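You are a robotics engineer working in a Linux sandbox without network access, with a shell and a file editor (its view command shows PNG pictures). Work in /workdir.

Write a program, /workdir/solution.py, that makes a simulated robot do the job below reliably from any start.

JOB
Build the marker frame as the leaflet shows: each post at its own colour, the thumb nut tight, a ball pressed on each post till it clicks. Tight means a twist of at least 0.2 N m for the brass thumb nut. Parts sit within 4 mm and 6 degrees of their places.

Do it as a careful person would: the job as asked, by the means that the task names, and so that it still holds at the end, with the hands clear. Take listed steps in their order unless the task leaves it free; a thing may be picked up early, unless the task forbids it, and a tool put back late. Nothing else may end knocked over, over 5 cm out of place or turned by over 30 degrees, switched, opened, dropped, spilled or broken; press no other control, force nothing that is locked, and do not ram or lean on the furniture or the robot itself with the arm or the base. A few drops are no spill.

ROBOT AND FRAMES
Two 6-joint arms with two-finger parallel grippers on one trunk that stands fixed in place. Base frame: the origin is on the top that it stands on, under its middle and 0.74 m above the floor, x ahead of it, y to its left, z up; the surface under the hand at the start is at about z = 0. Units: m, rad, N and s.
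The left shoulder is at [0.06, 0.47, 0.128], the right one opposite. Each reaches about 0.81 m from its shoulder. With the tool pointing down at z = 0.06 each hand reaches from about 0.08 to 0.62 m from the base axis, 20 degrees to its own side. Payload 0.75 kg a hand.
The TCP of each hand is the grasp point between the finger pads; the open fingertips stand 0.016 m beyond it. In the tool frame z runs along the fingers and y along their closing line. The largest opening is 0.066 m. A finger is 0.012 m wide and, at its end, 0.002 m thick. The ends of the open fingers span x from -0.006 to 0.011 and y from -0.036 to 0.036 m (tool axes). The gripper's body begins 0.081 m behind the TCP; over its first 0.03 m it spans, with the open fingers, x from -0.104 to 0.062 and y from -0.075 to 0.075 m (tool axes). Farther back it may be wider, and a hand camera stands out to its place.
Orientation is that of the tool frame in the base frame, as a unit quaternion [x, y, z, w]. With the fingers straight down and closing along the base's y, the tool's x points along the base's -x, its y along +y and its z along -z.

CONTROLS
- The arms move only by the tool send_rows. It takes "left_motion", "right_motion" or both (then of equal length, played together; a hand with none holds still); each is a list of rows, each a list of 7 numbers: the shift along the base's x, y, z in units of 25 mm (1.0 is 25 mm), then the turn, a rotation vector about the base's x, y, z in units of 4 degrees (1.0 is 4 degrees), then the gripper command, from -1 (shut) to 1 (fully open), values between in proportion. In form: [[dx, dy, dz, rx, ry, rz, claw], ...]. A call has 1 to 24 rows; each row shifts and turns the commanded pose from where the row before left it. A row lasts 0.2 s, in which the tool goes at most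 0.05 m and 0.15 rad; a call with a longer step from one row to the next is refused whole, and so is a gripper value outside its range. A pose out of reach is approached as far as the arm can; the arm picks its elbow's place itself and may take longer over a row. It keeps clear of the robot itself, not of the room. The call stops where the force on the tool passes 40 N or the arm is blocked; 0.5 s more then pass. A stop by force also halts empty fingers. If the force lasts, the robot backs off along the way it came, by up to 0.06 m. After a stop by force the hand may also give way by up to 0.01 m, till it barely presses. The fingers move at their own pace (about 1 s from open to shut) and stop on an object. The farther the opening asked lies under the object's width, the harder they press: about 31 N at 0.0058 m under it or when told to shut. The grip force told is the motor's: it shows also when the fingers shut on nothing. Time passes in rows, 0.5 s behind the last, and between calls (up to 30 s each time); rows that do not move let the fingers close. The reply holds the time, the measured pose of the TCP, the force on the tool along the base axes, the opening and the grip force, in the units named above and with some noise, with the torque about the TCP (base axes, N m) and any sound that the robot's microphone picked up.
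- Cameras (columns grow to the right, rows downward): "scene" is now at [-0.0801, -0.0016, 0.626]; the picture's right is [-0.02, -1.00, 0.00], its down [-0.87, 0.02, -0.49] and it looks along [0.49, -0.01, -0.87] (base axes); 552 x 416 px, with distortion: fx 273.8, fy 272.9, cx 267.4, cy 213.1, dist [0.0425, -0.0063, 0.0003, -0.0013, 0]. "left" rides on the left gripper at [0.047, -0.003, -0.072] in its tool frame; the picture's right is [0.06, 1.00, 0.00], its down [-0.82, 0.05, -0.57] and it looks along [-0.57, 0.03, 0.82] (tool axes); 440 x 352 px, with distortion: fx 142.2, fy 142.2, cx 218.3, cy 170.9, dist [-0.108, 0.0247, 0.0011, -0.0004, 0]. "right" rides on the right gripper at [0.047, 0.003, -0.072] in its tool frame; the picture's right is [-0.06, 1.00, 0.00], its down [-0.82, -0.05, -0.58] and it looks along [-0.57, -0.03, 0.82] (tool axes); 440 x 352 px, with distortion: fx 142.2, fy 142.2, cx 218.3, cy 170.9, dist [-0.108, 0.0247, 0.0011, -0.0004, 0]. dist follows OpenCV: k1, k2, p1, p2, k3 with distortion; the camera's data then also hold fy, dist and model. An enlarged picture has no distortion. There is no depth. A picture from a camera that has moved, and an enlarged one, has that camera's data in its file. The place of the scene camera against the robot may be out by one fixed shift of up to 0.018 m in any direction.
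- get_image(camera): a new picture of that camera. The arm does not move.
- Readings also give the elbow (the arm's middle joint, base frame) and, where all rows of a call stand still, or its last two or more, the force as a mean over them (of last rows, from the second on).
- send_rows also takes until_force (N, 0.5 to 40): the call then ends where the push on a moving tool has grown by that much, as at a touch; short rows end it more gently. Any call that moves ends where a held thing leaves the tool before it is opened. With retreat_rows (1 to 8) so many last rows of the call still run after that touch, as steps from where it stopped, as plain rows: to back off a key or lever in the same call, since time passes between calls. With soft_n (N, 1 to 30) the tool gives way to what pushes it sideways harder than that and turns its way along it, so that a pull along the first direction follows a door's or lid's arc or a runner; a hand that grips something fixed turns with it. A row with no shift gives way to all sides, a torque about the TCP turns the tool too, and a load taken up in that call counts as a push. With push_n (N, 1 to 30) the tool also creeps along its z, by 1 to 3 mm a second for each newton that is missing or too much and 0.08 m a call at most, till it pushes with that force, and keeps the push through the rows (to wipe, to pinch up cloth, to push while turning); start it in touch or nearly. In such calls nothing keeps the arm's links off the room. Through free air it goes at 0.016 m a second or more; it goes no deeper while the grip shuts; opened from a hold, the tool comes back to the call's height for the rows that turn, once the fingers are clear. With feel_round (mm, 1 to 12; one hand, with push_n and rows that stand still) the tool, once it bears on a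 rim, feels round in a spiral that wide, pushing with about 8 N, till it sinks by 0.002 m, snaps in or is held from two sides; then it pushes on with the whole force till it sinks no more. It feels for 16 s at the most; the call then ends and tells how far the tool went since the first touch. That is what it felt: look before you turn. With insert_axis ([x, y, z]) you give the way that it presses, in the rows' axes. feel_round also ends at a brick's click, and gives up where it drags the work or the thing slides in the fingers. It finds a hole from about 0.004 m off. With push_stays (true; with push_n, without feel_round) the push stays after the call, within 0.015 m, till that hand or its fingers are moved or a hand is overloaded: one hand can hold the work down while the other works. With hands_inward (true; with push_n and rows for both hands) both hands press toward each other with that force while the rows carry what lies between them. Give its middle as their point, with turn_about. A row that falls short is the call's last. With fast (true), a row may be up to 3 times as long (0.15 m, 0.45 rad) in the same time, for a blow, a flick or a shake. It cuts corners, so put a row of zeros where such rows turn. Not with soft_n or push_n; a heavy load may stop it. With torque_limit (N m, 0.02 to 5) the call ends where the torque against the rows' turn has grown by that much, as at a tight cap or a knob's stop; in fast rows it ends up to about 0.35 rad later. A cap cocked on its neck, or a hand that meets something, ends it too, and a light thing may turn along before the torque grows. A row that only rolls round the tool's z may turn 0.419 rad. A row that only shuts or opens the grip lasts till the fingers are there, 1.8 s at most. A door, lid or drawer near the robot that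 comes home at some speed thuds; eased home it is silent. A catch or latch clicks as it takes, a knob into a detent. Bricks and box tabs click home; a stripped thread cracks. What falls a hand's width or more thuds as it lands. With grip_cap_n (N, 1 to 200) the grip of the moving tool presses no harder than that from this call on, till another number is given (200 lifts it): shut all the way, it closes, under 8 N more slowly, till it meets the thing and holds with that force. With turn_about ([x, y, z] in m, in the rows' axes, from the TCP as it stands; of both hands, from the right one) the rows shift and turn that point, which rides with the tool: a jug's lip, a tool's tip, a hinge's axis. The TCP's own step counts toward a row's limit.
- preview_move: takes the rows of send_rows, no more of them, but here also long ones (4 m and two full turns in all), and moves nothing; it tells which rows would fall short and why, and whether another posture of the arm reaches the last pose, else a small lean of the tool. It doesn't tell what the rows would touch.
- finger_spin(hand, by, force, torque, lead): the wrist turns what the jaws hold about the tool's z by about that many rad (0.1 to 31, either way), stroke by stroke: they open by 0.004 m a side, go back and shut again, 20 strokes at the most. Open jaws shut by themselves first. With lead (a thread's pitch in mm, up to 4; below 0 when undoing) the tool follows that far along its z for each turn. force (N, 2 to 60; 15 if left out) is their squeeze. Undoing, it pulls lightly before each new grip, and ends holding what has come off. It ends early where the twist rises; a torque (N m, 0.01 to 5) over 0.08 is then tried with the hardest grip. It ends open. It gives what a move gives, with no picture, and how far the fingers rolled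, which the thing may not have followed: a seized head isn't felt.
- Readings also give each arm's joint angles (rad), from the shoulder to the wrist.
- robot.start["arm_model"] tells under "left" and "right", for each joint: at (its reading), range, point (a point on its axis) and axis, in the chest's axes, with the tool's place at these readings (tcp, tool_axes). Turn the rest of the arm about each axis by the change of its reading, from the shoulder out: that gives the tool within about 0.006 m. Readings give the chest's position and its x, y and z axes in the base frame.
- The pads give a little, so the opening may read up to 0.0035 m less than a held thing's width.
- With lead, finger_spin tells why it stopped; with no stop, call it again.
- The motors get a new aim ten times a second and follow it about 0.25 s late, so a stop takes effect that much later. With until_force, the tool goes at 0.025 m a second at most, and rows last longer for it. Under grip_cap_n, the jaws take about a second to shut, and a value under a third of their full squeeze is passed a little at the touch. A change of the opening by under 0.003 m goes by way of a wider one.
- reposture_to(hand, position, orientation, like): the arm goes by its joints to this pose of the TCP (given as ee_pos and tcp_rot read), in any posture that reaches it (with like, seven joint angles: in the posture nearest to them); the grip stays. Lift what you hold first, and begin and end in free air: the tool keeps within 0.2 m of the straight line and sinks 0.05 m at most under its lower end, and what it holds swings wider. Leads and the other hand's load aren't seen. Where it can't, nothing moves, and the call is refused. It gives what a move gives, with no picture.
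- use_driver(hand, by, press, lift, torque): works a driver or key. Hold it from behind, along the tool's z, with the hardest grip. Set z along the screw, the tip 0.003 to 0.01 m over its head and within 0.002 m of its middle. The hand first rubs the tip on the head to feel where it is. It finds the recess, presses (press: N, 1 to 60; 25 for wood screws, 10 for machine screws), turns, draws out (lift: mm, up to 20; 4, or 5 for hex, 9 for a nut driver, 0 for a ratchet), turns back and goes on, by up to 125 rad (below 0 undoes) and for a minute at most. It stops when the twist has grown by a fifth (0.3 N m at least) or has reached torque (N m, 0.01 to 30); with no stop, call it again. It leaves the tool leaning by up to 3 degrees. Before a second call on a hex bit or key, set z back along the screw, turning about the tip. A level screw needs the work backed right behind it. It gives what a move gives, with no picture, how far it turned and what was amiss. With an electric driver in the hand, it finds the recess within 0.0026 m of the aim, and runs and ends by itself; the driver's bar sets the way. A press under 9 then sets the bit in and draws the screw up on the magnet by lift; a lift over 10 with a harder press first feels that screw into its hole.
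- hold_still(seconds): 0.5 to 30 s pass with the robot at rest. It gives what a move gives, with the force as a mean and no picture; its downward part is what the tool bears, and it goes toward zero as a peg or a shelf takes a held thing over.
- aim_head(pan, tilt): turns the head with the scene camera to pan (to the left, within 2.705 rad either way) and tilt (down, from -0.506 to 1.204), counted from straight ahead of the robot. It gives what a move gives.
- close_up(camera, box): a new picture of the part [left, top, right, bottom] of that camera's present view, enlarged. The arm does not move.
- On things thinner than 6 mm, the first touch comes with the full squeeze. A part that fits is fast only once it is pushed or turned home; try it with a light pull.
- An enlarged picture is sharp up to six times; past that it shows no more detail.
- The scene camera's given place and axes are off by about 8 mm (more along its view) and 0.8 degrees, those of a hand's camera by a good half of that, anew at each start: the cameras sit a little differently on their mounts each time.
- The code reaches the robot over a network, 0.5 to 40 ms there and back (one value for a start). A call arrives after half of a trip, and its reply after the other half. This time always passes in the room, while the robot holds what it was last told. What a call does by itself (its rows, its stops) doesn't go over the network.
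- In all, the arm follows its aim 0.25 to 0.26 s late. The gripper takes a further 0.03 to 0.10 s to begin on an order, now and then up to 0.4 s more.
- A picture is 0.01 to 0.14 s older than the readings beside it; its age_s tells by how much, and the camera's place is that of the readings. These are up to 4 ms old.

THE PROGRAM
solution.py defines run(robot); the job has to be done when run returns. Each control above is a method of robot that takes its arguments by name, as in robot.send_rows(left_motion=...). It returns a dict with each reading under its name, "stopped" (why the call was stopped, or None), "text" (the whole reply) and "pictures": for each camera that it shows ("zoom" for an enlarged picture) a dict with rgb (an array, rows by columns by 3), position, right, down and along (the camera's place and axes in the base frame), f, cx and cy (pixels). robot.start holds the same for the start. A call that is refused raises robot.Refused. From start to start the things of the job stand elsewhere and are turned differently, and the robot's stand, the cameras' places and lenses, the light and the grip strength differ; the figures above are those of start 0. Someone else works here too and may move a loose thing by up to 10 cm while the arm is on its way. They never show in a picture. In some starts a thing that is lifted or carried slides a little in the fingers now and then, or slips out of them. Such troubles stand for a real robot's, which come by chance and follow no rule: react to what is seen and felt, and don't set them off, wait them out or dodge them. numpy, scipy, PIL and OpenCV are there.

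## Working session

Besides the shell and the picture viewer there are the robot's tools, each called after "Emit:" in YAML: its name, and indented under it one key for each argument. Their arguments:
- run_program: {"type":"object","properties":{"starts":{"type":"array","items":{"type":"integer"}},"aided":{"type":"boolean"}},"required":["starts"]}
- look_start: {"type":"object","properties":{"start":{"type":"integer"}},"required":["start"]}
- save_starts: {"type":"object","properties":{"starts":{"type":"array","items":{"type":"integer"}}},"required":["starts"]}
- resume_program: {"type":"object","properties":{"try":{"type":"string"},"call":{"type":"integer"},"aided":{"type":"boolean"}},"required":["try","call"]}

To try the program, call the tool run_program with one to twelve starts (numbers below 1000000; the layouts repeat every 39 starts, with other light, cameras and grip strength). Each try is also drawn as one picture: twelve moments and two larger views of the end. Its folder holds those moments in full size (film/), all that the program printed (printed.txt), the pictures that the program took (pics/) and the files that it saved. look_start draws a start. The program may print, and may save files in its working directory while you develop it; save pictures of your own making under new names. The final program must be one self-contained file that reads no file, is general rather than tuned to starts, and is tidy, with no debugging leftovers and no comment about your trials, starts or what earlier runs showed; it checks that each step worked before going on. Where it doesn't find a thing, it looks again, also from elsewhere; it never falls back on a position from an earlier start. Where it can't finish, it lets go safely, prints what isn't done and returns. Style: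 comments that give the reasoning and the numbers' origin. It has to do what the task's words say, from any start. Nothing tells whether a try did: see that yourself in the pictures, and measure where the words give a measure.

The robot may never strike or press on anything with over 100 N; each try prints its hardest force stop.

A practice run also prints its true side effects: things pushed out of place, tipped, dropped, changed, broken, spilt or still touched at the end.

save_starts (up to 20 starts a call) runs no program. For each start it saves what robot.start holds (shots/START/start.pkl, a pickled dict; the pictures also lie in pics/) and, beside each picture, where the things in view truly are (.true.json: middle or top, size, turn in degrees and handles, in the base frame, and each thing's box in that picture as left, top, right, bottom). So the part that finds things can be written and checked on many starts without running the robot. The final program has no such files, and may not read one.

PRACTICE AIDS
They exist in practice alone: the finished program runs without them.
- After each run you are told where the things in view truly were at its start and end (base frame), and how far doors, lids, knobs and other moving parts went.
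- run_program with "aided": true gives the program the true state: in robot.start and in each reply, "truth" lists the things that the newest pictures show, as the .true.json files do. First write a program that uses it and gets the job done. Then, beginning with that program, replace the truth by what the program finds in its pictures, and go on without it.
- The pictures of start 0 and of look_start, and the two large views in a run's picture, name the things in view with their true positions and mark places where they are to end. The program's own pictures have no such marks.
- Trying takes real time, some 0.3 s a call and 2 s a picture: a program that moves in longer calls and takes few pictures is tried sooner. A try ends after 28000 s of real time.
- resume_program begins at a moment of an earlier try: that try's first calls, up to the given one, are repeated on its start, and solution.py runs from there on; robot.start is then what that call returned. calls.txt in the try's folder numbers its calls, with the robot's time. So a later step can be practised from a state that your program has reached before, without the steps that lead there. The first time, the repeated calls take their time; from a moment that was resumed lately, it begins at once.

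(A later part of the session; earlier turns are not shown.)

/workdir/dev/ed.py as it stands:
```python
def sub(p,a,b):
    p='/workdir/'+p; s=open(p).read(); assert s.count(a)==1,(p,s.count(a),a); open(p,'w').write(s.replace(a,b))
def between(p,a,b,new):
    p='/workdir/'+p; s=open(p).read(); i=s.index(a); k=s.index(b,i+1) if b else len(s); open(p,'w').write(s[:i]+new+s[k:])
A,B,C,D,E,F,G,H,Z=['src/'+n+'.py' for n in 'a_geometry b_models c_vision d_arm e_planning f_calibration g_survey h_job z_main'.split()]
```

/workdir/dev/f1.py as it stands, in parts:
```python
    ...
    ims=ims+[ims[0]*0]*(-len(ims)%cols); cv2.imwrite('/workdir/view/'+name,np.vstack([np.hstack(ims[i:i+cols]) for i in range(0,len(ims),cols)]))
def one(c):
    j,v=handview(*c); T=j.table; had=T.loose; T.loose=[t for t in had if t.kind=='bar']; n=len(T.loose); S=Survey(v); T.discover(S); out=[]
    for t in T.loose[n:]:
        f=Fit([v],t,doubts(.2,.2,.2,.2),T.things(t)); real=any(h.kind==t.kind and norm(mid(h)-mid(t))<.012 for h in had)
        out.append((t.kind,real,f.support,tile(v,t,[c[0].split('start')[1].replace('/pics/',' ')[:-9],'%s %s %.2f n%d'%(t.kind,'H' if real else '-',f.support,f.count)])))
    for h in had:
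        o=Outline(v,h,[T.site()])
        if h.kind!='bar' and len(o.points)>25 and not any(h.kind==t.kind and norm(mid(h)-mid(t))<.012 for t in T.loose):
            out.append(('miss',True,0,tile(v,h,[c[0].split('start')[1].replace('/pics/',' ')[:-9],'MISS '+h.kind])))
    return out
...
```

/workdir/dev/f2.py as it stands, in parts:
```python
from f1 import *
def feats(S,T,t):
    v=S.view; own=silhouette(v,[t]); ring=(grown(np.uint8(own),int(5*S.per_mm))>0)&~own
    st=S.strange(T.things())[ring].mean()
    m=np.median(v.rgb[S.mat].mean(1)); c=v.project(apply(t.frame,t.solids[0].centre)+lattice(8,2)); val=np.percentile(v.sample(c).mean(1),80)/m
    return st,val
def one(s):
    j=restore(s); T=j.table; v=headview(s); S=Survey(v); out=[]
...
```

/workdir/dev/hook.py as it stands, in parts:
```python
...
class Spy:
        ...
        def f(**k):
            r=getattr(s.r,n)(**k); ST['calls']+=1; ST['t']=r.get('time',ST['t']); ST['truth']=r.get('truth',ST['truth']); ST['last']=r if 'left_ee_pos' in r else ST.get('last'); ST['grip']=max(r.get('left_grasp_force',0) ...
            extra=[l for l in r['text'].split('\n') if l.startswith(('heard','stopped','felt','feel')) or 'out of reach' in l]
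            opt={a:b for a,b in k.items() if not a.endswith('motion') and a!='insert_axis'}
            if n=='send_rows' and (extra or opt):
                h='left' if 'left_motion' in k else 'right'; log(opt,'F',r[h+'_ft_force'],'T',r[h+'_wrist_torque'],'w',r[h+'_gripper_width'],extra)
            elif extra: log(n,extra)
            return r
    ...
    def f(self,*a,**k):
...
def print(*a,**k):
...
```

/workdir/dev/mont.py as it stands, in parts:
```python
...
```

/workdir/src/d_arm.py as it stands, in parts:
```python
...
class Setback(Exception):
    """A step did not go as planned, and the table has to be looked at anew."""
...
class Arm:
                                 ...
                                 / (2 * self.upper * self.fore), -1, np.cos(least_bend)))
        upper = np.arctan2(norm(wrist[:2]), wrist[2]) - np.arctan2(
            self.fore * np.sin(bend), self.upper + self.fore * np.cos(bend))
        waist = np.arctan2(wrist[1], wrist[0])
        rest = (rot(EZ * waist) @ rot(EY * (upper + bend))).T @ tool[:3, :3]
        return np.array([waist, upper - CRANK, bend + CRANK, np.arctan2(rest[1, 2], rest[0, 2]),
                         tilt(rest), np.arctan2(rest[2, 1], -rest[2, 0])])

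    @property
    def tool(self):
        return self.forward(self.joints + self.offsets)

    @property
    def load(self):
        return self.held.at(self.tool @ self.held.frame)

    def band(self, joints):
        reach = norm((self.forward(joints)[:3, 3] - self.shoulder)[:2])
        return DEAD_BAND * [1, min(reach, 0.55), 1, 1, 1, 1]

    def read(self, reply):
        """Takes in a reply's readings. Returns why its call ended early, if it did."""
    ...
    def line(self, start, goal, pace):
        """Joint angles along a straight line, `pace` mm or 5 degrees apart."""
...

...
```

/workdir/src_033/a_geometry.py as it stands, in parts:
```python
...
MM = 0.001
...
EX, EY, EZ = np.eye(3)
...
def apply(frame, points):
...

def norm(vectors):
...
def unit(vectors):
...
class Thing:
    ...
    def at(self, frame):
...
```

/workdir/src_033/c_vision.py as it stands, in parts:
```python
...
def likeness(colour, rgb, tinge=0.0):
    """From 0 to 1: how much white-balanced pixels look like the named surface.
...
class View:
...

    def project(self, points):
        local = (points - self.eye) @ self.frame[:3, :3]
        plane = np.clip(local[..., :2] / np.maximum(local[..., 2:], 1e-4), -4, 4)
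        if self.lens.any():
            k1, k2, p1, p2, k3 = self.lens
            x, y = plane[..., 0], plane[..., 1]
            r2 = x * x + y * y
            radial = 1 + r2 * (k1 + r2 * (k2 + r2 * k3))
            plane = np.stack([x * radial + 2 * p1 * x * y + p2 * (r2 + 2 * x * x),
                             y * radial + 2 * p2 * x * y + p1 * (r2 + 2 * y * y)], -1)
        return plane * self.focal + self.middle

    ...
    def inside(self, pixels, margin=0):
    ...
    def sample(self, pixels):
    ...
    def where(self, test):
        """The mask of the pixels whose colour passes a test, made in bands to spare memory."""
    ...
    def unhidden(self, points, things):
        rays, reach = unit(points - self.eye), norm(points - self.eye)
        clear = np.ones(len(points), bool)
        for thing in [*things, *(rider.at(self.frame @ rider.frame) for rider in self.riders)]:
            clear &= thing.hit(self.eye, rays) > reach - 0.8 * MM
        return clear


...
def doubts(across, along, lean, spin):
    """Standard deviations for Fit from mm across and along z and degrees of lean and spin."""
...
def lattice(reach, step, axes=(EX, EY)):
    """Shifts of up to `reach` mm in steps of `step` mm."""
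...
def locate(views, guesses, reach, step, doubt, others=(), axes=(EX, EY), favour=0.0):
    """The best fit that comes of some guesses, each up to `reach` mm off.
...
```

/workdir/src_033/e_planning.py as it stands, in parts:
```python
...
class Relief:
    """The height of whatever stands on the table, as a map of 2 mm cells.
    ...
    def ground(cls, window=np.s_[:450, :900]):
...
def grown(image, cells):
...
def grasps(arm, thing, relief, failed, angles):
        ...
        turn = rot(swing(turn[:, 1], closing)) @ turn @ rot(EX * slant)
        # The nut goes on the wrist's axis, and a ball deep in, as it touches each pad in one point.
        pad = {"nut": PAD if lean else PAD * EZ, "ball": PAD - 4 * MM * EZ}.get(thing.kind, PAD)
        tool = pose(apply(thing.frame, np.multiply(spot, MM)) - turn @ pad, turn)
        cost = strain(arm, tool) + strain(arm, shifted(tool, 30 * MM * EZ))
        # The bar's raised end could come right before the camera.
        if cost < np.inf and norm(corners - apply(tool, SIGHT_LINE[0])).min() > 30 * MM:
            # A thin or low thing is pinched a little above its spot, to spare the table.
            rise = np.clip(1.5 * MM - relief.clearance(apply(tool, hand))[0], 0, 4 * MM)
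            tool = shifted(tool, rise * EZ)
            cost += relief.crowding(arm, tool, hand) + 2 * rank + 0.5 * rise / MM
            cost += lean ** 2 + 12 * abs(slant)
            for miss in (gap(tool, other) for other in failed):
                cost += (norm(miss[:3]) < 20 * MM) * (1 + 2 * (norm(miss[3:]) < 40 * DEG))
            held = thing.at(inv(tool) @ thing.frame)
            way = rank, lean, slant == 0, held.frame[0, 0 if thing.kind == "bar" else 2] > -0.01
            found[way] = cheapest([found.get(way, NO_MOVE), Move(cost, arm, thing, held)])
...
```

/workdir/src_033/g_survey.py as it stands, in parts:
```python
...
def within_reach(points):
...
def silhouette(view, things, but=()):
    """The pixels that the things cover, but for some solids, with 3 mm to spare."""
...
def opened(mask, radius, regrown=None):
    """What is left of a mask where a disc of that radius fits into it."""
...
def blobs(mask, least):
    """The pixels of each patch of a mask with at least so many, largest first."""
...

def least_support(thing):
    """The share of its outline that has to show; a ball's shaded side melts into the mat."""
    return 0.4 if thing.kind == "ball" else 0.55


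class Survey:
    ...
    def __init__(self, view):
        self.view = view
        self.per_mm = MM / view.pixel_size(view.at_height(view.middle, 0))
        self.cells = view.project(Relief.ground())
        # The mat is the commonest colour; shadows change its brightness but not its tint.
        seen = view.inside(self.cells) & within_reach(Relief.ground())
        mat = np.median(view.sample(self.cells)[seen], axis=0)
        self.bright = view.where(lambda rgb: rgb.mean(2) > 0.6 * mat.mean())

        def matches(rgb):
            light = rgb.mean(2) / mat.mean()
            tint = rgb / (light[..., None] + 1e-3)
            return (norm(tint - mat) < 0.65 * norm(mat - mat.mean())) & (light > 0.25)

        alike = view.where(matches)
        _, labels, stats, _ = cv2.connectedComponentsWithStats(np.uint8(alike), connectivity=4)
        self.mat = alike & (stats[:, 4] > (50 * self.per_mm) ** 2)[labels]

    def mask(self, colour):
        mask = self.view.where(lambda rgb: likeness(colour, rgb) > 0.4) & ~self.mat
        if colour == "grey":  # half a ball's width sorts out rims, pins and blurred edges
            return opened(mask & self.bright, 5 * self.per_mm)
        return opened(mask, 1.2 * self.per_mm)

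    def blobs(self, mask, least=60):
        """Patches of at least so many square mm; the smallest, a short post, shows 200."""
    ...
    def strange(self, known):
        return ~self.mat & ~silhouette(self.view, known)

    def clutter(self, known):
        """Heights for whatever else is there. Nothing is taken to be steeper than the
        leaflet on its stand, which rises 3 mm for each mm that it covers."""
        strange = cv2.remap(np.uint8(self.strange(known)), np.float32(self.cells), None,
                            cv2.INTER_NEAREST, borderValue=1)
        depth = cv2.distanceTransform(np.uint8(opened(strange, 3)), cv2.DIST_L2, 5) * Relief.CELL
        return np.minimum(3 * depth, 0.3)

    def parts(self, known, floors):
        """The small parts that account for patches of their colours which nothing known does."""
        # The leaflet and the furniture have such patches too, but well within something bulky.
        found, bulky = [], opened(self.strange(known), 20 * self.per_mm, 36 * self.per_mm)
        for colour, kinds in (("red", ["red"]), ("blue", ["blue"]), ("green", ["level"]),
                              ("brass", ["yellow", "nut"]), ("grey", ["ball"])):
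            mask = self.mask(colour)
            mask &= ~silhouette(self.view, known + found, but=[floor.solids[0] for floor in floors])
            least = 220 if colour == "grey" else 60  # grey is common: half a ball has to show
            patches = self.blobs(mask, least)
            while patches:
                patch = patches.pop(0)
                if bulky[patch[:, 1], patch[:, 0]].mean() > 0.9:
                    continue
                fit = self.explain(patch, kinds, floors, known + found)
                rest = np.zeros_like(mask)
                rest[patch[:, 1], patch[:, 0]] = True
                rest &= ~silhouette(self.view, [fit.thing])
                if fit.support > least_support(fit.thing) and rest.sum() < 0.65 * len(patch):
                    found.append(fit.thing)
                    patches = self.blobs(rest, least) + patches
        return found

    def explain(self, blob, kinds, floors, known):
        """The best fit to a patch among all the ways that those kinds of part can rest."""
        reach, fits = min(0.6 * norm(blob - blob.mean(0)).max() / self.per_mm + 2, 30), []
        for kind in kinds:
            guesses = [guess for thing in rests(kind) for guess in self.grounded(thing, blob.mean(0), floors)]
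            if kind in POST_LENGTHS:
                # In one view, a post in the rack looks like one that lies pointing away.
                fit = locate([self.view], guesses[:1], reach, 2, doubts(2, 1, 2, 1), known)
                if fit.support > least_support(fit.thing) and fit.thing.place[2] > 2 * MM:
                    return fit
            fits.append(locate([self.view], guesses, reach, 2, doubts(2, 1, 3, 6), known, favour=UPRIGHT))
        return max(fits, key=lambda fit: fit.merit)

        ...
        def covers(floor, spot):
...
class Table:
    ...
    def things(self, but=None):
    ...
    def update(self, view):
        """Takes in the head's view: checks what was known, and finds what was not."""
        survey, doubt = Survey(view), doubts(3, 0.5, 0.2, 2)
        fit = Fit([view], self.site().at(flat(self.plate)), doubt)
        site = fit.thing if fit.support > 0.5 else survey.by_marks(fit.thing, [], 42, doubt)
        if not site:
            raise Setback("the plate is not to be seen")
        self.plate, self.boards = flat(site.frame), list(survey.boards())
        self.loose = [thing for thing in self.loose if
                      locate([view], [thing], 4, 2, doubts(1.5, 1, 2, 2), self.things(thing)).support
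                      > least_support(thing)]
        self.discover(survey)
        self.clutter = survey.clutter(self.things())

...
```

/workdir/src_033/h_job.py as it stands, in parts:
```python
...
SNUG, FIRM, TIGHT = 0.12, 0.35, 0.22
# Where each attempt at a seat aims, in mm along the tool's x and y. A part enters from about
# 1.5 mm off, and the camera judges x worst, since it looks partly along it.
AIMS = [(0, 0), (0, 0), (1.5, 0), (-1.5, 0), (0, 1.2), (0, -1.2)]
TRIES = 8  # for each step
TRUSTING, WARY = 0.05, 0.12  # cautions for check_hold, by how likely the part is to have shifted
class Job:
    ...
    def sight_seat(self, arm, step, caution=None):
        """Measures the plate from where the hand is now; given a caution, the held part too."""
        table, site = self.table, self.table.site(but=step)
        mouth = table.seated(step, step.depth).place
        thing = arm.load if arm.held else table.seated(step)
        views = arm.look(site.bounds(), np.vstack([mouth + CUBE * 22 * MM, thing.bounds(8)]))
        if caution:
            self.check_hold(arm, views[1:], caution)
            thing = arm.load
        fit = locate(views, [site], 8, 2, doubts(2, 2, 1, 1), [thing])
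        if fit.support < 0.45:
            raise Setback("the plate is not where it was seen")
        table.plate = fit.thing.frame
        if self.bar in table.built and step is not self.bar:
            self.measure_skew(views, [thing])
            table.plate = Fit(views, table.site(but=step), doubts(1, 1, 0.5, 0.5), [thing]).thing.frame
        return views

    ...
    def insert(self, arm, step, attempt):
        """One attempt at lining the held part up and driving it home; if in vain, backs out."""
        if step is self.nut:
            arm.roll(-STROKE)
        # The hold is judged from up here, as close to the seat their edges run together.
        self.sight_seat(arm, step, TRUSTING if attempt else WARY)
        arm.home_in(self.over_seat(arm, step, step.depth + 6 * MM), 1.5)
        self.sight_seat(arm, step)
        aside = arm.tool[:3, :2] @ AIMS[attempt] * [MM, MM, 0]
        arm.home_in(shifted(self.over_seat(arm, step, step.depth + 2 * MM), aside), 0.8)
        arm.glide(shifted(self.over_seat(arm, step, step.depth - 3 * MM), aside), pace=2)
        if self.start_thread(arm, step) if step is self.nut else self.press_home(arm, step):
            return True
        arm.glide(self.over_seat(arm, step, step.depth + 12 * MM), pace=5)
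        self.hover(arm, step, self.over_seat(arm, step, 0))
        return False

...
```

View /workdir/view/a.jpg

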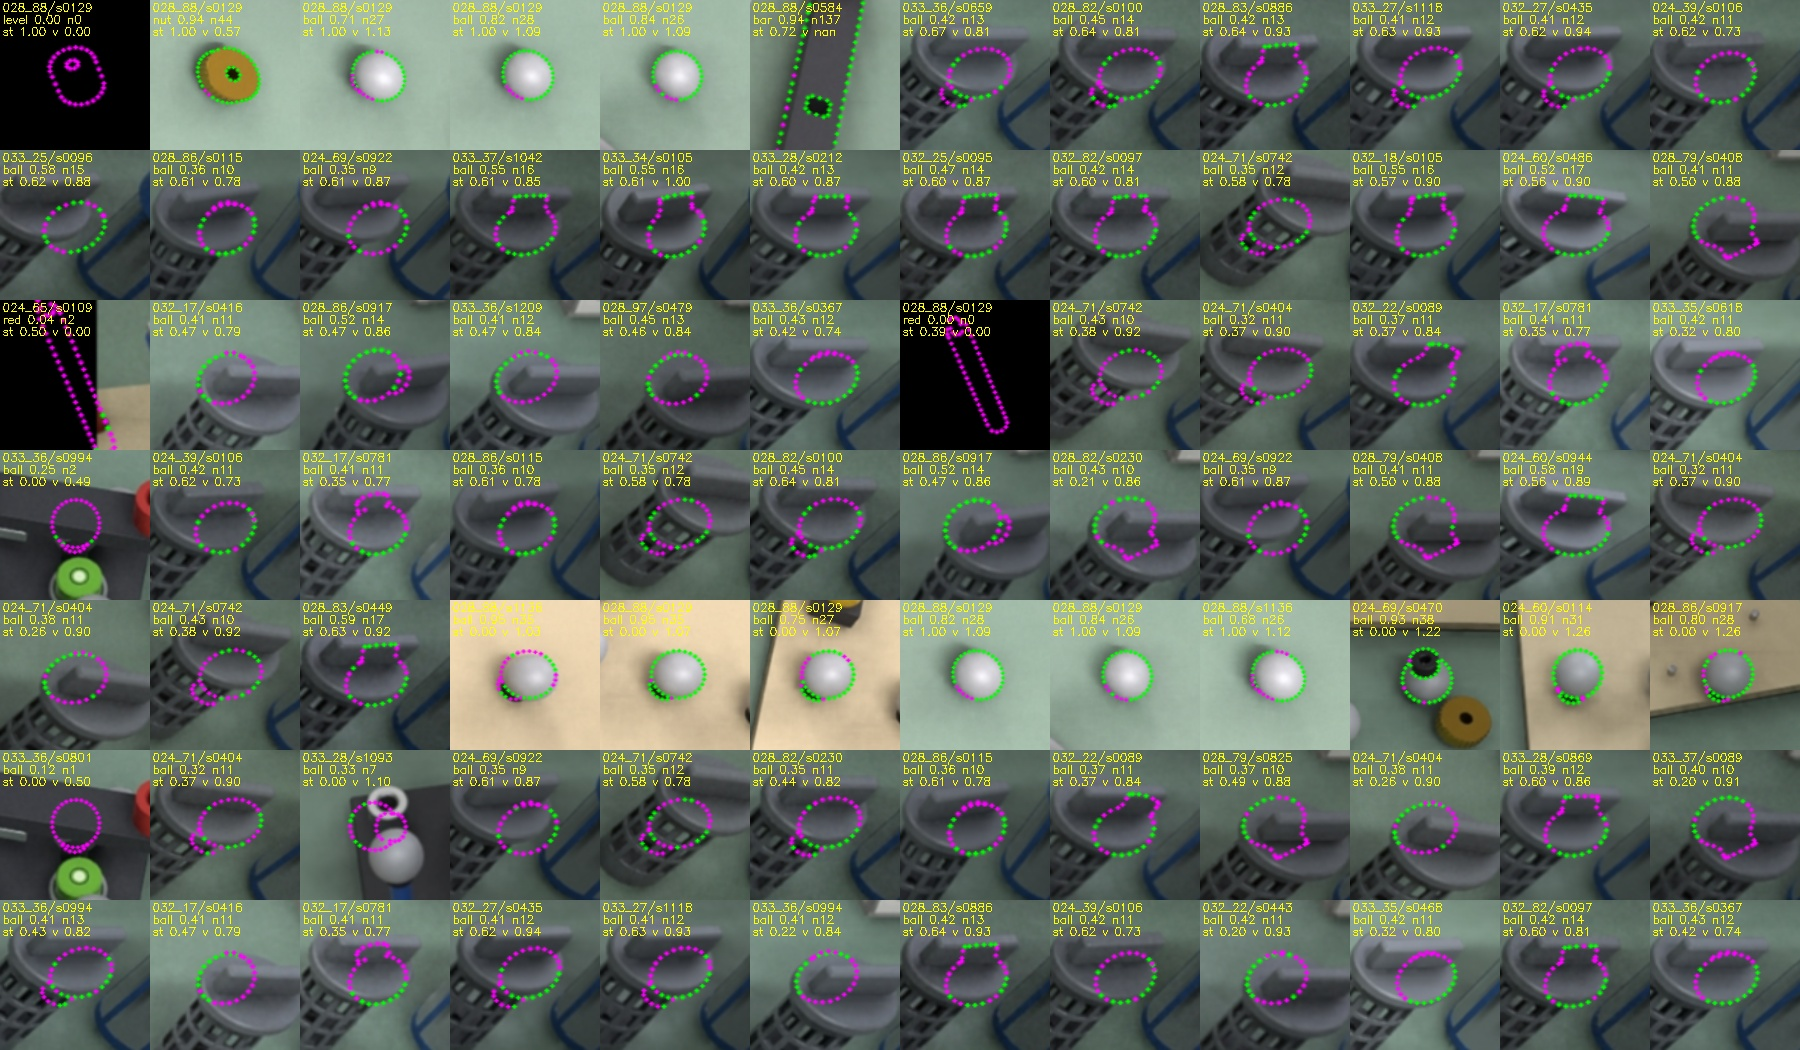

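```bash
cd /workdir && python3 - <<'EOF'
import pickle,numpy as np
R=pickle.load(open('/tmp/f2.pkl','rb'))
R=[r for r in R if r[4] not in('028_start88','024_start65') and r[5][1]>-.55]
for k in ('ball','level','nut','red','blue','yellow','bar'):
    a=np.array([r[1:4] for r in R if r[0]==k]); print(k,len(a),'st',np.round(np.sort(a[:,0])[-6:],2),'v',np.round(np.sort(a[:,1])[:8],2),'sup',np.round(np.sort(a[:,2])[:10],2))
EOF
cat > dev/e41.py <<'EOF'
from ed import *
sub(G,'''        # The mat is the commonest colour; shadows change its brightness but not its tint.
        seen = view.inside(self.cells) & within_reach(Relief.ground())
        mat = np.median(view.sample(self.cells)[seen], axis=0)
        self.bright = view.where(lambda rgb: rgb.mean(2) > 0.6 * mat.mean())
''','''        self.blind = silhouette(view, view.blockers)
        # The mat is the commonest colour; shadows change its brightness but not its tint.
        seen = ~self.on_ground(self.blind) & within_reach(Relief.ground())
        mat = np.median(view.sample(self.cells)[seen], axis=0)
        self.light = mat.mean()
''')
sub(G,"light = rgb.mean(2) / mat.mean()","light = rgb.mean(2) / self.light")
sub(G,"0.65 * norm(mat - mat.mean()))","0.65 * norm(mat - self.light))")
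sub(G,'''    def mask(self, colour):
        mask = self.view.where(lambda rgb: likeness(colour, rgb) > 0.4) & ~self.mat
        if colour == "grey":  # half a ball's width sorts out rims, pins and blurred edges
            return opened(mask & self.bright, 5 * self.per_mm)
''','''    def on_ground(self, mask):
        """A mask of the picture as one of the relief's cells, set where they are out of sight."""
        return cv2.remap(np.uint8(mask), np.float32(self.cells), None, cv2.INTER_NEAREST, borderValue=1) > 0

    def mask(self, colour):
        mask = self.view.where(lambda rgb: likeness(colour, rgb) > 0.4) & ~self.mat
        if colour == "grey":  # half a ball's width sorts out rims, pins and blurred edges
            mask &= self.view.where(lambda rgb: rgb.mean(2) > 0.6 * self.light)
            return opened(mask, 5 * self.per_mm)
''')
sub(G,"return ~self.mat & ~silhouette(self.view, known)","return ~self.mat & ~self.blind & ~silhouette(self.view, known)")
sub(G,'''        strange = cv2.remap(np.uint8(self.strange(known)), np.float32(self.cells), None,
                            cv2.INTER_NEAREST, borderValue=1)
        depth = cv2.distanceTransform(np.uint8(opened(strange, 3)), cv2.DIST_L2, 5) * Relief.CELL
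''','''        strange = opened(self.on_ground(self.strange(known)), 3)
        depth = cv2.distanceTransform(np.uint8(strange), cv2.DIST_L2, 5) * Relief.CELL
''')
sub(C,'''    def project(self, points):''','''    @property
    def blockers(self):
        return [rider.at(self.frame @ rider.frame) for rider in self.riders]

    def project(self, points):''')
sub(C,"for thing in [*things, *(rider.at(self.frame @ rider.frame) for rider in self.riders)]:","for thing in [*things, *self.blockers]:")
EOF
cd dev && python3 e41.py && python3 - <<'EOF'
s=open('f1.py').read()
s=s.replace("def one(c):","""def feats(S,T,t):
    v=S.view; own=silhouette(v,[t]); ring=(grown(np.uint8(own),int(5*S.per_mm))>0)&~own
    st=S.strange(T.things())[ring].mean()
    c=v.project(apply(t.frame,t.solids[0].centre)+lattice(8,2)); val=np.percentile(v.sample(c).mean(1),80)/S.light
    return st,val,v.inside(v.project(t.corners)).mean()
def one(c):""")
s=s.replace("f.support,f.count)])))","f.support,f.count),'st %.2f v %.2f in %.2f'%feats(S,T,t)])))")
open('f1.py','w').write(s)
EOF
python3 f1.py
```

```text
ball 708 st [0.35 0.37 0.38 0.45 0.47 0.58] v [0.49 0.5  0.77 0.78 0.79 0.79 0.82 0.9 ] sup [0.12 0.25 0.32 0.33 0.35 0.35 0.38 0.41 0.41 0.42]
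level 45 st [0.   0.   0.   0.   0.01 0.03] v [0.7  0.73 0.76 0.78 0.78 0.79 0.8  0.81] sup [0.9  0.9  0.9  0.92 0.92 0.92 0.92 0.92 0.92 0.92]
nut 127 st [0.   0.   0.   0.   0.17 0.18] v [0.55 0.56 0.56 0.57 0.57 0.57 0.57 0.59] sup [0.13 0.46 0.54 0.72 0.78 0.82 0.84 0.84 0.84 0.84]
red 189 st [0.01 0.01 0.01 0.04 0.04 0.06] v [0.47 0.47 0.77 0.78 0.83 0.83 0.85 0.85] sup [0.78 0.79 0.79 0.79 0.79 0.79 0.8  0.81 0.81 0.81]
blue 110 st [0. 0. 0. 0. 0. 0.] v [0.   0.81 0.81 1.02 1.03 1.04 1.04 1.05] sup [0.   0.68 0.69 0.7  0.71 0.71 0.71 0.74 0.74 0.74]
yellow 216 st [0.   0.   0.   0.   0.   0.28] v [0.   0.91 0.98 0.99 0.99 1.   1.   1.01] sup [0.   0.54 0.54 0.54 0.54 0.56 0.58 0.58 0.58 0.6 ]
bar 116 st [0.04 0.04 0.04 0.04 0.04 0.12] v [0.43 0.43 0.44 0.44 0.45 0.45 0.45 0.45] sup [0.58 0.59 0.79 0.79 0.84 0.86 0.88 0.89 0.92 0.92]
157
Counter({('ball', False): 48, ('red', True): 33, ('yellow', True): 26, ('ball', True): 25, ('nut', False): 12, ('nut', True): 10, ('yellow', False): 7, ('blue', True): 5, ('miss', True): 4, ('bar', False): 2, ('blue', False): 2, ('red', False): 2, ('level', True): 1})
```

View /workdir/view/a.jpg

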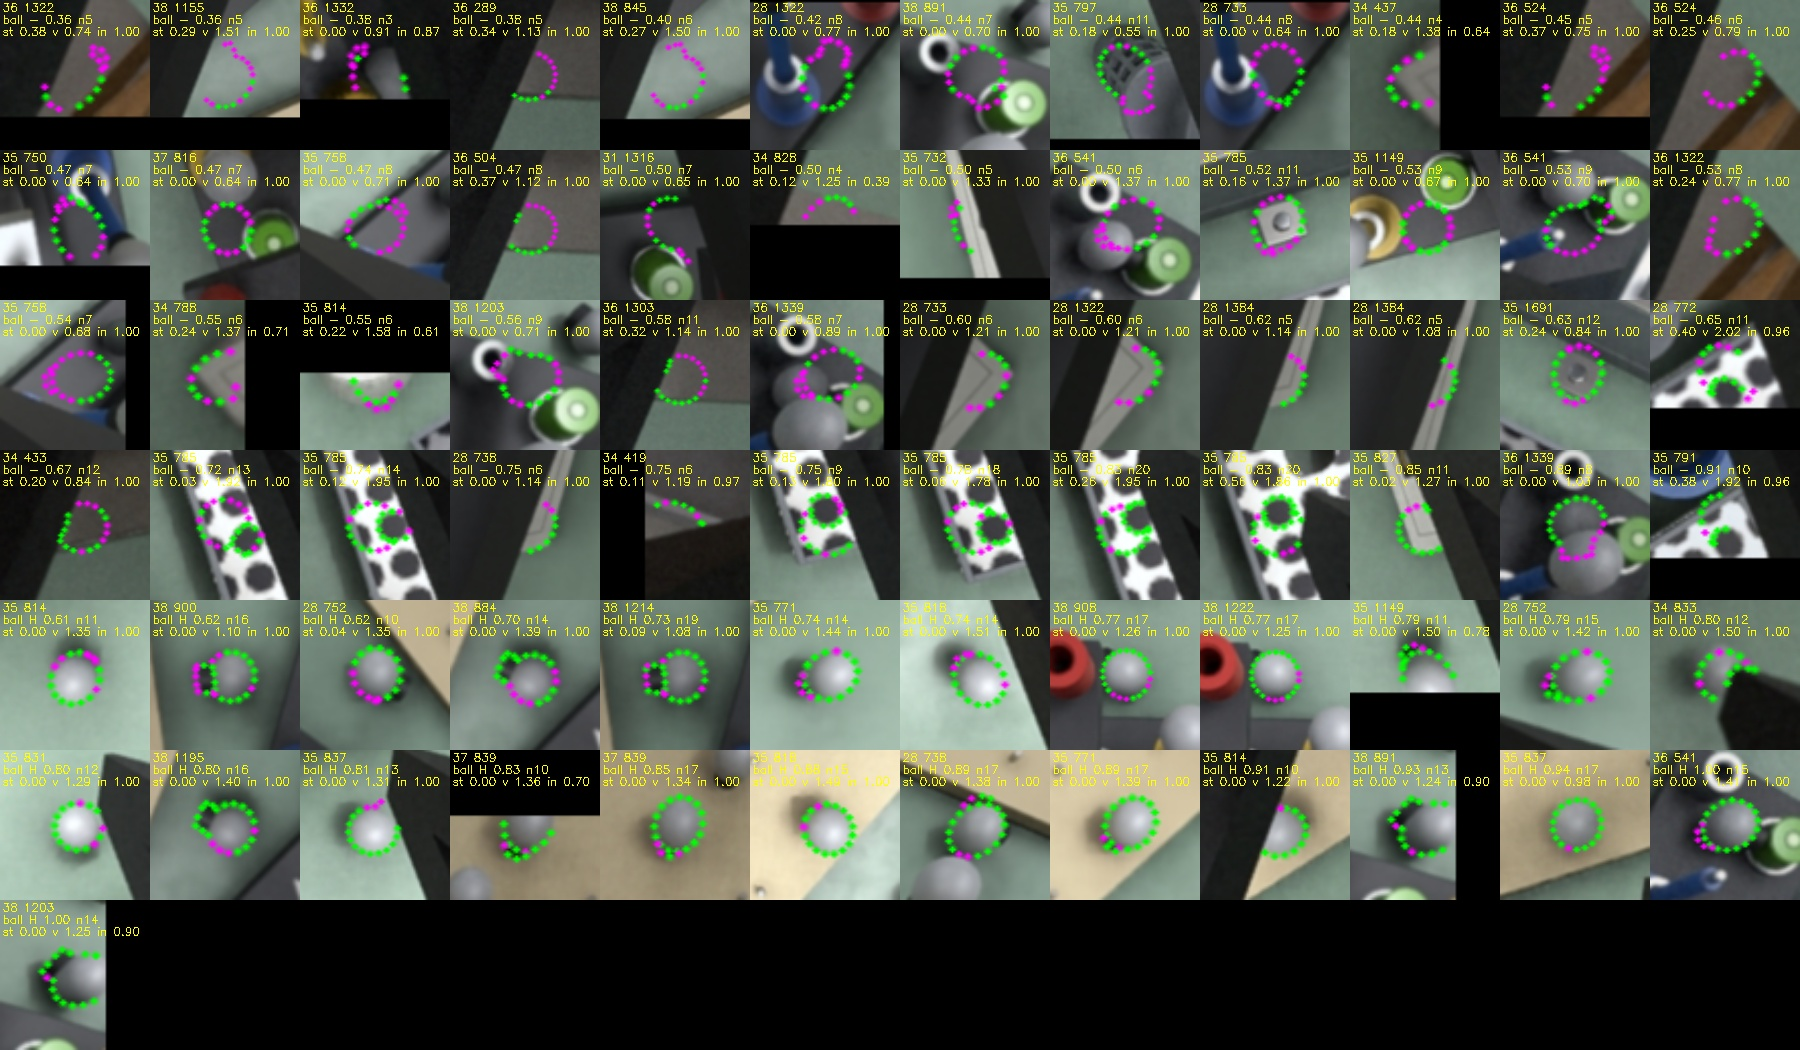

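```bash
cd /workdir && cat > dev/e42.py <<'EOF'
from ed import *
sub(G,'''        """Heights for whatever else is there. Nothing is taken to be steeper than the
        leaflet on its stand, which rises 3 mm for each mm that it covers."""
        strange = opened(self.on_ground(self.strange(known)), 3)
''','''        """Heights for whatever else is there, and for all beyond the mat's edge. Nothing is taken
        to be steeper than the leaflet on its stand, which rises 3 mm for each mm that it covers."""
        edge = cv2.convexHull(cv2.findNonZero(np.uint8(~self.on_ground(~self.mat))))
        beyond = cv2.fillConvexPoly(np.ones(Relief.SHAPE, np.uint8), edge, 0)
        strange = opened(self.on_ground(self.strange(known)) | beyond, 3)
''')
sub(G,'''                    patches = self.blobs(rest, least) + patches
        return found
''','''                    patches = self.blobs(rest, least) + patches
        return [thing for thing in found if self.stands_out(thing, known + found)]

    def stands_out(self, thing, known):
        """Whether a fitted part is seen whole and on its own, and so is no piece of something else.

        A ball's lit side is at least as bright as the mat; the plate and grey plastic are darker.
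        """
        view, own = self.view, silhouette(self.view, [thing])
        around = (grown(np.uint8(own), int(5 * self.per_mm)) > 0) & ~own
        light = np.percentile(view.sample(view.project(thing.place + lattice(8, 2))).mean(1), 80)
        return (view.inside(view.project(thing.corners)).all()
                and (self.strange(known) | self.blind)[around].mean() < 0.33
                and (thing.kind != "ball" or light > 0.95 * self.light))
''')
sub(H,'''# Where each attempt at a seat aims, in mm along the tool's x and y. A part enters from about
# 1.5 mm off, and the camera judges x worst, since it looks partly along it.
AIMS = [(0, 0), (0, 0), (1.5, 0), (-1.5, 0), (0, 1.2), (0, -1.2)]
''','''# Where each attempt at a seat aims, in mm across and along the jaws' closing line. A part enters
# from about 1.5 mm off, and the camera judges "across" worst, since it looks partly that way.
AIMS = [(0, 0), (0, 0), (2, 0), (-2, 0), (0, 1.5), (0, -1.5), (3.5, 0), (-3.5, 0)]
''')
sub(H,'''        aside = arm.tool[:3, :2] @ AIMS[attempt] * [MM, MM, 0]
''','''        closing = unit(arm.tool[:3, 1] * [1, 1, 0])
        aside = np.dot(AIMS[attempt], [np.cross(closing, EZ), closing]) * MM
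''')
sub(H,"if fit.support < 0.45:\n            raise Setback(\"the plate is not where","if fit.support < 0.4:\n            raise Setback(\"the plate is not where")
sub(E,"rise = np.clip(1.5 * MM - relief","rise = np.clip(2 * MM - relief")
EOF
cd dev && python3 e42.py && python3 f1.py; python3 mont.py ../view/c.jpg 1 1 ../view/a.jpg; grep -n "lean [5-9][0-9]" ../runs/033*/log.txt | grep -v ball | cut -c1-200
```

```text
157
Counter({('yellow', True): 24, ('red', True): 21, ('ball', True): 16, ('miss', True): 11, ('nut', True): 7, ('blue', True): 4, ('ball', False): 3, ('bar', False): 2, ('nut', False): 1, ('red', False): 1})
../runs/033_start20/log.txt:39: 148 #161  PLAN bubble level left cost 8.5 level[327 160  12] t90 lean 52 
../runs/033_start25/log.txt:139: 439 #397  PLAN blue post at (-75, -48) mm on the plate left cost 8.5 blue[272 146   5] t89 lean 51 
../runs/033_start25/log.txt:370:1197 #1010  PLAN red post at (96, 0) mm on the bar left cost 12.9 red[306 349   5] t90 lean 78 
../runs/033_start25/log.txt:534:1476 #1278  PLAN red post at (96, 0) mm on the bar left cost 7.7 red[ 64 287   5] t90 lean 52 
../runs/033_start25/log.txt:703:1783 #1572  PLAN red post at (96, 0) mm on the bar left cost 7.7 red[ 63 288   5] t90 lean 52 
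../runs/033_start27/log.txt:356:1121 #965  PLAN yellow post at (-58, 0) mm on the bar left cost 17.1 yellow[204 234  22] t90 lean 90 via yellow[106 150   5] t90
../runs/033_start27/log.txt:367:1163 #1001  PLAN yellow post at (-58, 0) mm on the bar left cost 7.8 yellow[106 149   5] t90 lean 52 
../runs/033_start37/log.txt:362:1303 #1042  PLAN red post at (96, 0) mm on the bar left cost 9.6 red[387 158   5] t90 lean 65 
../runs/033_start37/log.txt:473:1568 #1279  PLAN red post at (96, 0) mm on the bar left cost 8.6 red[162 190   5] t90 lean 52 
```

View /workdir/view/a.jpg

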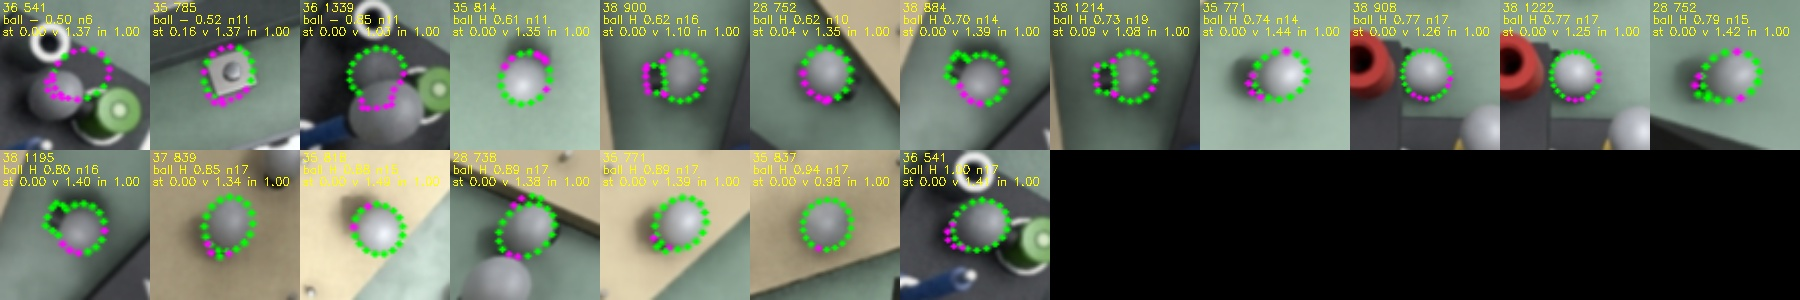

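```bash
cd /workdir && cat > dev/e43.py <<'EOF'
from ed import *
sub(G,'''def least_support(thing):
    """The share of its outline that has to show; a ball's shaded side melts into the mat."""
    return 0.4 if thing.kind == "ball" else 0.55
''','''def convincing(view, fit):
    """Whether enough of a part's outline shows. To the head, a ball's shaded side melts into the mat."""
    return fit.support > (0.4 if fit.thing.kind == "ball" and not view.riders else 0.55)
''')
sub(G,"if fit.support > least_support(fit.thing) and rest.sum()","if convincing(self.view, fit) and rest.sum()")
sub(G,"if fit.support > least_support(fit.thing) and fit.thing.place","if convincing(self.view, fit) and fit.thing.place")
sub(G,'''        self.loose = [thing for thing in self.loose if
                      locate([view], [thing], 4, 2, doubts(1.5, 1, 2, 2), self.things(thing)).support
                      > least_support(thing)]
''','''        self.loose = [thing for thing in self.loose if convincing(
            view, locate([view], [thing], 4, 2, doubts(1.5, 1, 2, 2), self.things(but=thing)))]
''')
EOF
cd dev && python3 e43.py; cd ..; sed -n 370,760p runs/033_start25/log.txt | grep -E "PLAN|mouth|home|PRINT|check_hold|held|judge" | cut -c1-150
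```

```text
1197 #1010  PLAN red post at (96, 0) mm on the bar left cost 12.9 red[306 349   5] t90 lean 78 
1220 #1025  check_hold red[304 351  32] t74 sup 0.91 n 68 [-0.1  0.2 -1.  -0.4  1.5  0.2] o176
1220 #1025  held w 8.7 27.2 [-0.3 -0.  -1.2 -0.   0.3  0. ]
1229 #1032  check_hold red[440  69 147] t1 sup 0.84 n 57 [-0.4 -1.  -0.5  1.5 -0.6 -0. ] o177
1234 #1039  mouth [ 0.5 -0.5 18.1 -0.1 -0.2 -0. ] 5.0
1239 #1041  home False [ 0.6 -1.3 17.9 -0.7  0.2  0. ]
1243 #1047  check_hold red[437  70 149] t3 sup 0.86 n 59 [-0.6 -0.6 -0.3  2.3  0.8 -0. ] o182
1252 #1058  mouth [ 1.1 -0.4 17.3 -0.  -0.3 -0. ] 2.9
1257 #1060  home False [ 0.4 -1.2 16.3 -0.8  0.3  0. ]
1262 #1066  check_hold red[438  71 146] t1 sup 0.90 n 65 [ 0.2 -0.7 -0.1  0.3 -1.6 -0. ] o187
1267 #1073  mouth [-0.1  0.5 17.7 -0.2  0.   0. ] 5.2
1275 #1076  home False [-0.2 -1.6  6.5 -1.   0.4  0. ]
1281 #1084  check_hold red[437  63 152] t15 sup 0.90 n 62 [ -1.6  -7.9   1.2 -14.7   3.9   0.1] o192
1286 #1090  mouth [ 0.5 -1.2 17.2  0.1 -0.4 -0. ] 2.3
1291 #1092  home False [ 2.  -3.  17.2 -0.9 -0.2 -0. ]
1295 #1098  check_hold red[439  77 151] t9 sup 0.94 n 67 [ 1.2  5.   1.3  8.6 -2.7 -0. ] o197
1301 #1105  mouth [ 1.7  0.3 18.  -0.1 -0.4 -0. ] 6.2
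1306 #1107  home False [ 1.4 -0.2 17.7 -0.6  0.2  0. ]
1310 #1113  check_hold red[437  68 149] t3 sup 0.86 n 60 [-0.7 -3.  -0.5 -2.7  0.6  0. ] o202
1316 #1121  mouth [-0.8  0.4 17.7 -0.2 -0.3 -0. ] 5.0
1324 #1124  home False [-0.5 -2.3  6.4 -1.2 -0.2  0. ]
1329 #1128  PRINT Setback: the red does not go in
1348 #1149  check_hold red[439  75 151] t1 sup 0.80 n 55 [-0.3 -0.6  5.3  0.6  0.1 -0. ] o208
1353 #1155  mouth [ 0.4  0.4 20.2 -0.1  0.   0. ] 7.2
1358 #1157  home False [ 0.6  0.1 15.8 -0.5  0.4  0. ]
1362 #1163  check_hold red[434  71 143] t12 sup 0.83 n 59 [ -1.8  -3.8  -4.6 -10.9   5.5   0.2] o213
1368 #1170  mouth [ 0.4 -0.6 17.7  0.2 -0.1 -0. ] 2.7
1373 #1172  home False [ 1.4 -2.4 16.9 -0.9 -0.1 -0. ]
1377 #1178  check_hold red[438  73 148] t1 sup 0.91 n 64 [ 0.5 -0.4 -0.3 -0.8 -0.9 -0. ] o218
1386 #1190  mouth [ 0.1 -0.1 17.1 -0.3  0.1 -0. ] 3.3
1392 #1192  home False [ 1.1 -1.  16.9 -1.1  0.4 -0. ]
1396 #1198  check_hold red[440  76 149] t3 sup 0.91 n 64 [ 1.2  2.5  0.9  2.6 -1.5 -0. ] o223
1401 #1205  mouth [-0.2 -1.  17.  -0.3 -0.2 -0. ] 5.0
1409 #1208  home False [-1.  -3.   5.8 -0.9  0.4  0. ]
1414 #1214  check_hold red[439  73 152] t1 sup 0.93 n 65 [ 0.3 -0.2 -0.2 -0.7 -0.5 -0. ] o228
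1419 #1221  mouth [ 0.9 -1.4 16.9 -0.4 -0.2 -0. ] 4.6
1424 #1223  home False [ 1.4 -2.4 17.  -0.9  0.  -0. ]
1428 #1229  check_hold red[438  74 149] t0 sup 0.91 n 64 [ 0.  -0.1 -0.2 -0.6 -0.1 -0. ] o233
1434 #1236  mouth [-1.8  0.3 16.9 -0.3  0.3  0. ] 4.8
1439 #1238  home False [-1.2 -0.4 16.6 -1.1  0.5  0. ]
1442 #1241  PRINT Setback: the red does not go in
1458 #1258  check_hold red[ 64 288  27] t90 sup 0.88 n 67 [ 0.1  0.1  0.3 -0.4 -0.  -0.6] o239
1476 #1278  PLAN red post at (96, 0) mm on the bar left cost 7.7 red[ 64 287   5] t90 lean 52 
1500 #1297  check_hold red[ 66 294  28] t93 sup 0.89 n 67 [-0.2 -1.   0.  -0.4 -0.   0.2] o243
1500 #1297  held w 8.4 27.0 [ 0.4 -0.2  0.7  0.1  0.1 -0.1]
1512 #1305  check_hold red[437  75 146] t1 sup 0.84 n 59 [-0.2 -0.3 -0.1  0.1  0.3  0. ] o244
1521 #1317  mouth [ 0.  -0.9 15.  -0.1 -0.1 -0. ] 3.0
1528 #1320  home False [-0.4 -1.3  6.6 -0.8  0.4  0. ]
1533 #1326  check_hold red[439  73 153] t1 sup 0.86 n 60 [ 0.1 -0.5 -0.  -0.2 -0.2 -0. ] o249
1540 #1335  mouth [ 0.9 -0.3 17.4 -0.3 -0.2 -0. ] 2.0
1547 #1338  home False [-0.6 -1.7  6.2 -1.   0.1 -0. ]
1552 #1344  check_hold red[438  73 149] t1 sup 0.87 n 62 [-0.3 -0.4 -0.3 -0.1  0.4  0. ] o254
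1560 #1355  mouth [ 0.   1.2 17.5 -0.2 -0.1 -0. ] 3.8
1565 #1357  home False [ 0.4 -1.2 17.2 -1.  -0.1 -0. ]
1570 #1363  check_hold red[438  73 149] t1 sup 0.86 n 62 [-0.1 -0.4 -0.5  0.1  0.1  0. ] o259
1577 #1372  mouth [-1.3 -1.4 15.8 -0.2  0.1 -0. ] 4.3
1584 #1375  home False [-1.2 -2.1  5.9 -0.8  0.2 -0. ]
1589 #1381  check_hold red[437  73 147] t1 sup 0.86 n 60 [ 0.2 -0.3 -0.2  0.1 -0.5 -0. ] o264
1594 #1388  mouth [-0.  -2.  16.6 -0.5  0.2  0. ] 6.4
1600 #1390  home False [-0.6 -2.1 10.7 -0.3  0.2  0. ]
1604 #1396  check_hold red[438  74 151] t1 sup 0.86 n 60 [ 0.1 -0.4 -0.1  0.  -0.2 -0. ] o269
1613 #1408  mouth [-1.3  0.2 17.2 -0.6  0.5  0. ] 5.8
1620 #1411  home False [-1.  -1.5  6.2 -1.4  0.  -0. ]
1624 #1414  PRINT Setback: the red does not go in
1640 #1433  check_hold red[437  73 146] t0 sup 0.87 n 61 [-0.  -0.4  0.1 -0.1  0.   0. ] o275
1647 #1442  mouth [-0.3 -0.7 16.1 -0.1 -0.1 -0. ] 2.8
1655 #1445  home False [-0.6 -1.9  6.1 -0.8  0.1 -0. ]
1660 #1451  check_hold red[438  74 151] t0 sup 0.87 n 61 [ 0.1 -0.5  0.2 -0.4 -0.1 -0. ] o280
1667 #1461  mouth [ 0.2 -0.6 16.5 -0.1 -0.1 -0. ] 2.2
1675 #1464  home False [-0.8 -2.4  6.3 -0.9  0.3 -0. ]
1680 #1470  check_hold red[439  73 152] t0 sup 0.84 n 59 [-0.  -0.1 -0.  -0.1  0.  -0. ] o285
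1688 #1482  mouth [ 1.4 -0.4 17.3 -0.2 -0.1 -0. ] 3.3
1694 #1484  home False [ 1.6 -1.6 17.3 -1.  -0.1 -0. ]
1698 #1490  check_hold red[440  76 155] t4 sup 0.87 n 61 [ 0.8  2.5  1.3  3.9 -1.2  0. ] o290
1704 #1497  mouth [-0.4  0.1 14.4 -0.  -0.  -0. ] 2.4
1711 #1500  home False [-0.  -0.9  7.4 -0.7  0.4  0. ]
1716 #1506  check_hold red[439  74 149] t1 sup 0.88 n 61 [ 0.1 -0.5 -0.3 -0.5 -0.3 -0. ] o295
1722 #1514  mouth [ 0.6 -1.  17.8 -0.2  0.1  0. ] 3.8
1728 #1516  home False [-0.  -0.4 12.1 -0.1  0.4  0. ]
1732 #1522  check_hold red[438  73 150] t0 sup 0.88 n 61 [-0.3 -0.7 -0.5 -0.8  0.5 -0. ] o300
1738 #1530  mouth [-0.8 -0.  17.3 -0.1 -0.1 -0. ] 3.9
1746 #1533  home False [-0.5 -0.9  6.7 -0.8  0.3  0. ]
1750 #1537  PRINT Setback: the red does not go in
1765 #1553  check_hold red[ 63 289  26] t89 sup 0.89 n 67 [ 0.2 -0.1  0.1 -0.5 -0.  -0.7] o306
1783 #1572  PLAN red post at (96, 0) mm on the bar left cost 7.7 red[ 63 288   5] t90 lean 52 
1797 #1578  PRINT Setback: the red lies otherwise than it seemed from afar
1808 #1591  PLAN red post at (96, 0) mm on the bar left cost 18.4 red[ 64 203   3] t91 lean -79 
1826 #1601  PRINT Setback: the fingers shut to 16 mm, which is no red
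1838 #1605  PRINT Not done: red post at (96, 0) mm on the bar; yellow post at (-58, 0) mm on the bar; ball on the red post at (96, 0) mm on the bar; b
```

```bash
cd /workdir && for b in 028 032; do echo $b $(cat runs/${b}_*/log.txt | grep -c "'push_n': 10}") $(cat runs/${b}_*/log.txt | grep -c "'push_n': 14}") $(cat runs/${b}_*/log.txt | grep -c "'push_n': 20}") $(cat runs/${b}_*/log.txt | grep -c "feel_round") $(cat runs/${b}_*/log.txt | grep -c "home False") $(cat runs/${b}_*/log.txt | grep -c "home True"); done; grep -h -B2 -A2 "'push_n': 10}" runs/032_*/log.txt | grep -E "mouth|home" | cut -c1-100 | head -40
```

```text
028 1 0 0 4 8 151
032 3 0 0 4 2 166
 379 #324  mouth [ 0.6  0.  16.6 -0.5 -0.4  0. ] 7.1
 386 #327  home True [ 1.1 -1.7 -1.6 -0.9 -0.6  0. ]
 274 #236  mouth [ 0.9 -1.7 17.4 -0.3 -0.3  0. ] 2.7
 281 #239  home False [ 0.8 -2.5  1.8 -0.6 -0.3  0. ]
 536 #489  mouth [ 0.9 -0.6  6.4 -0.6 -0.5 -0. ] 5.5
 544 #492  home True [-0.  -0.9 -0.4 -0.5 -0.3 -0. ]
```

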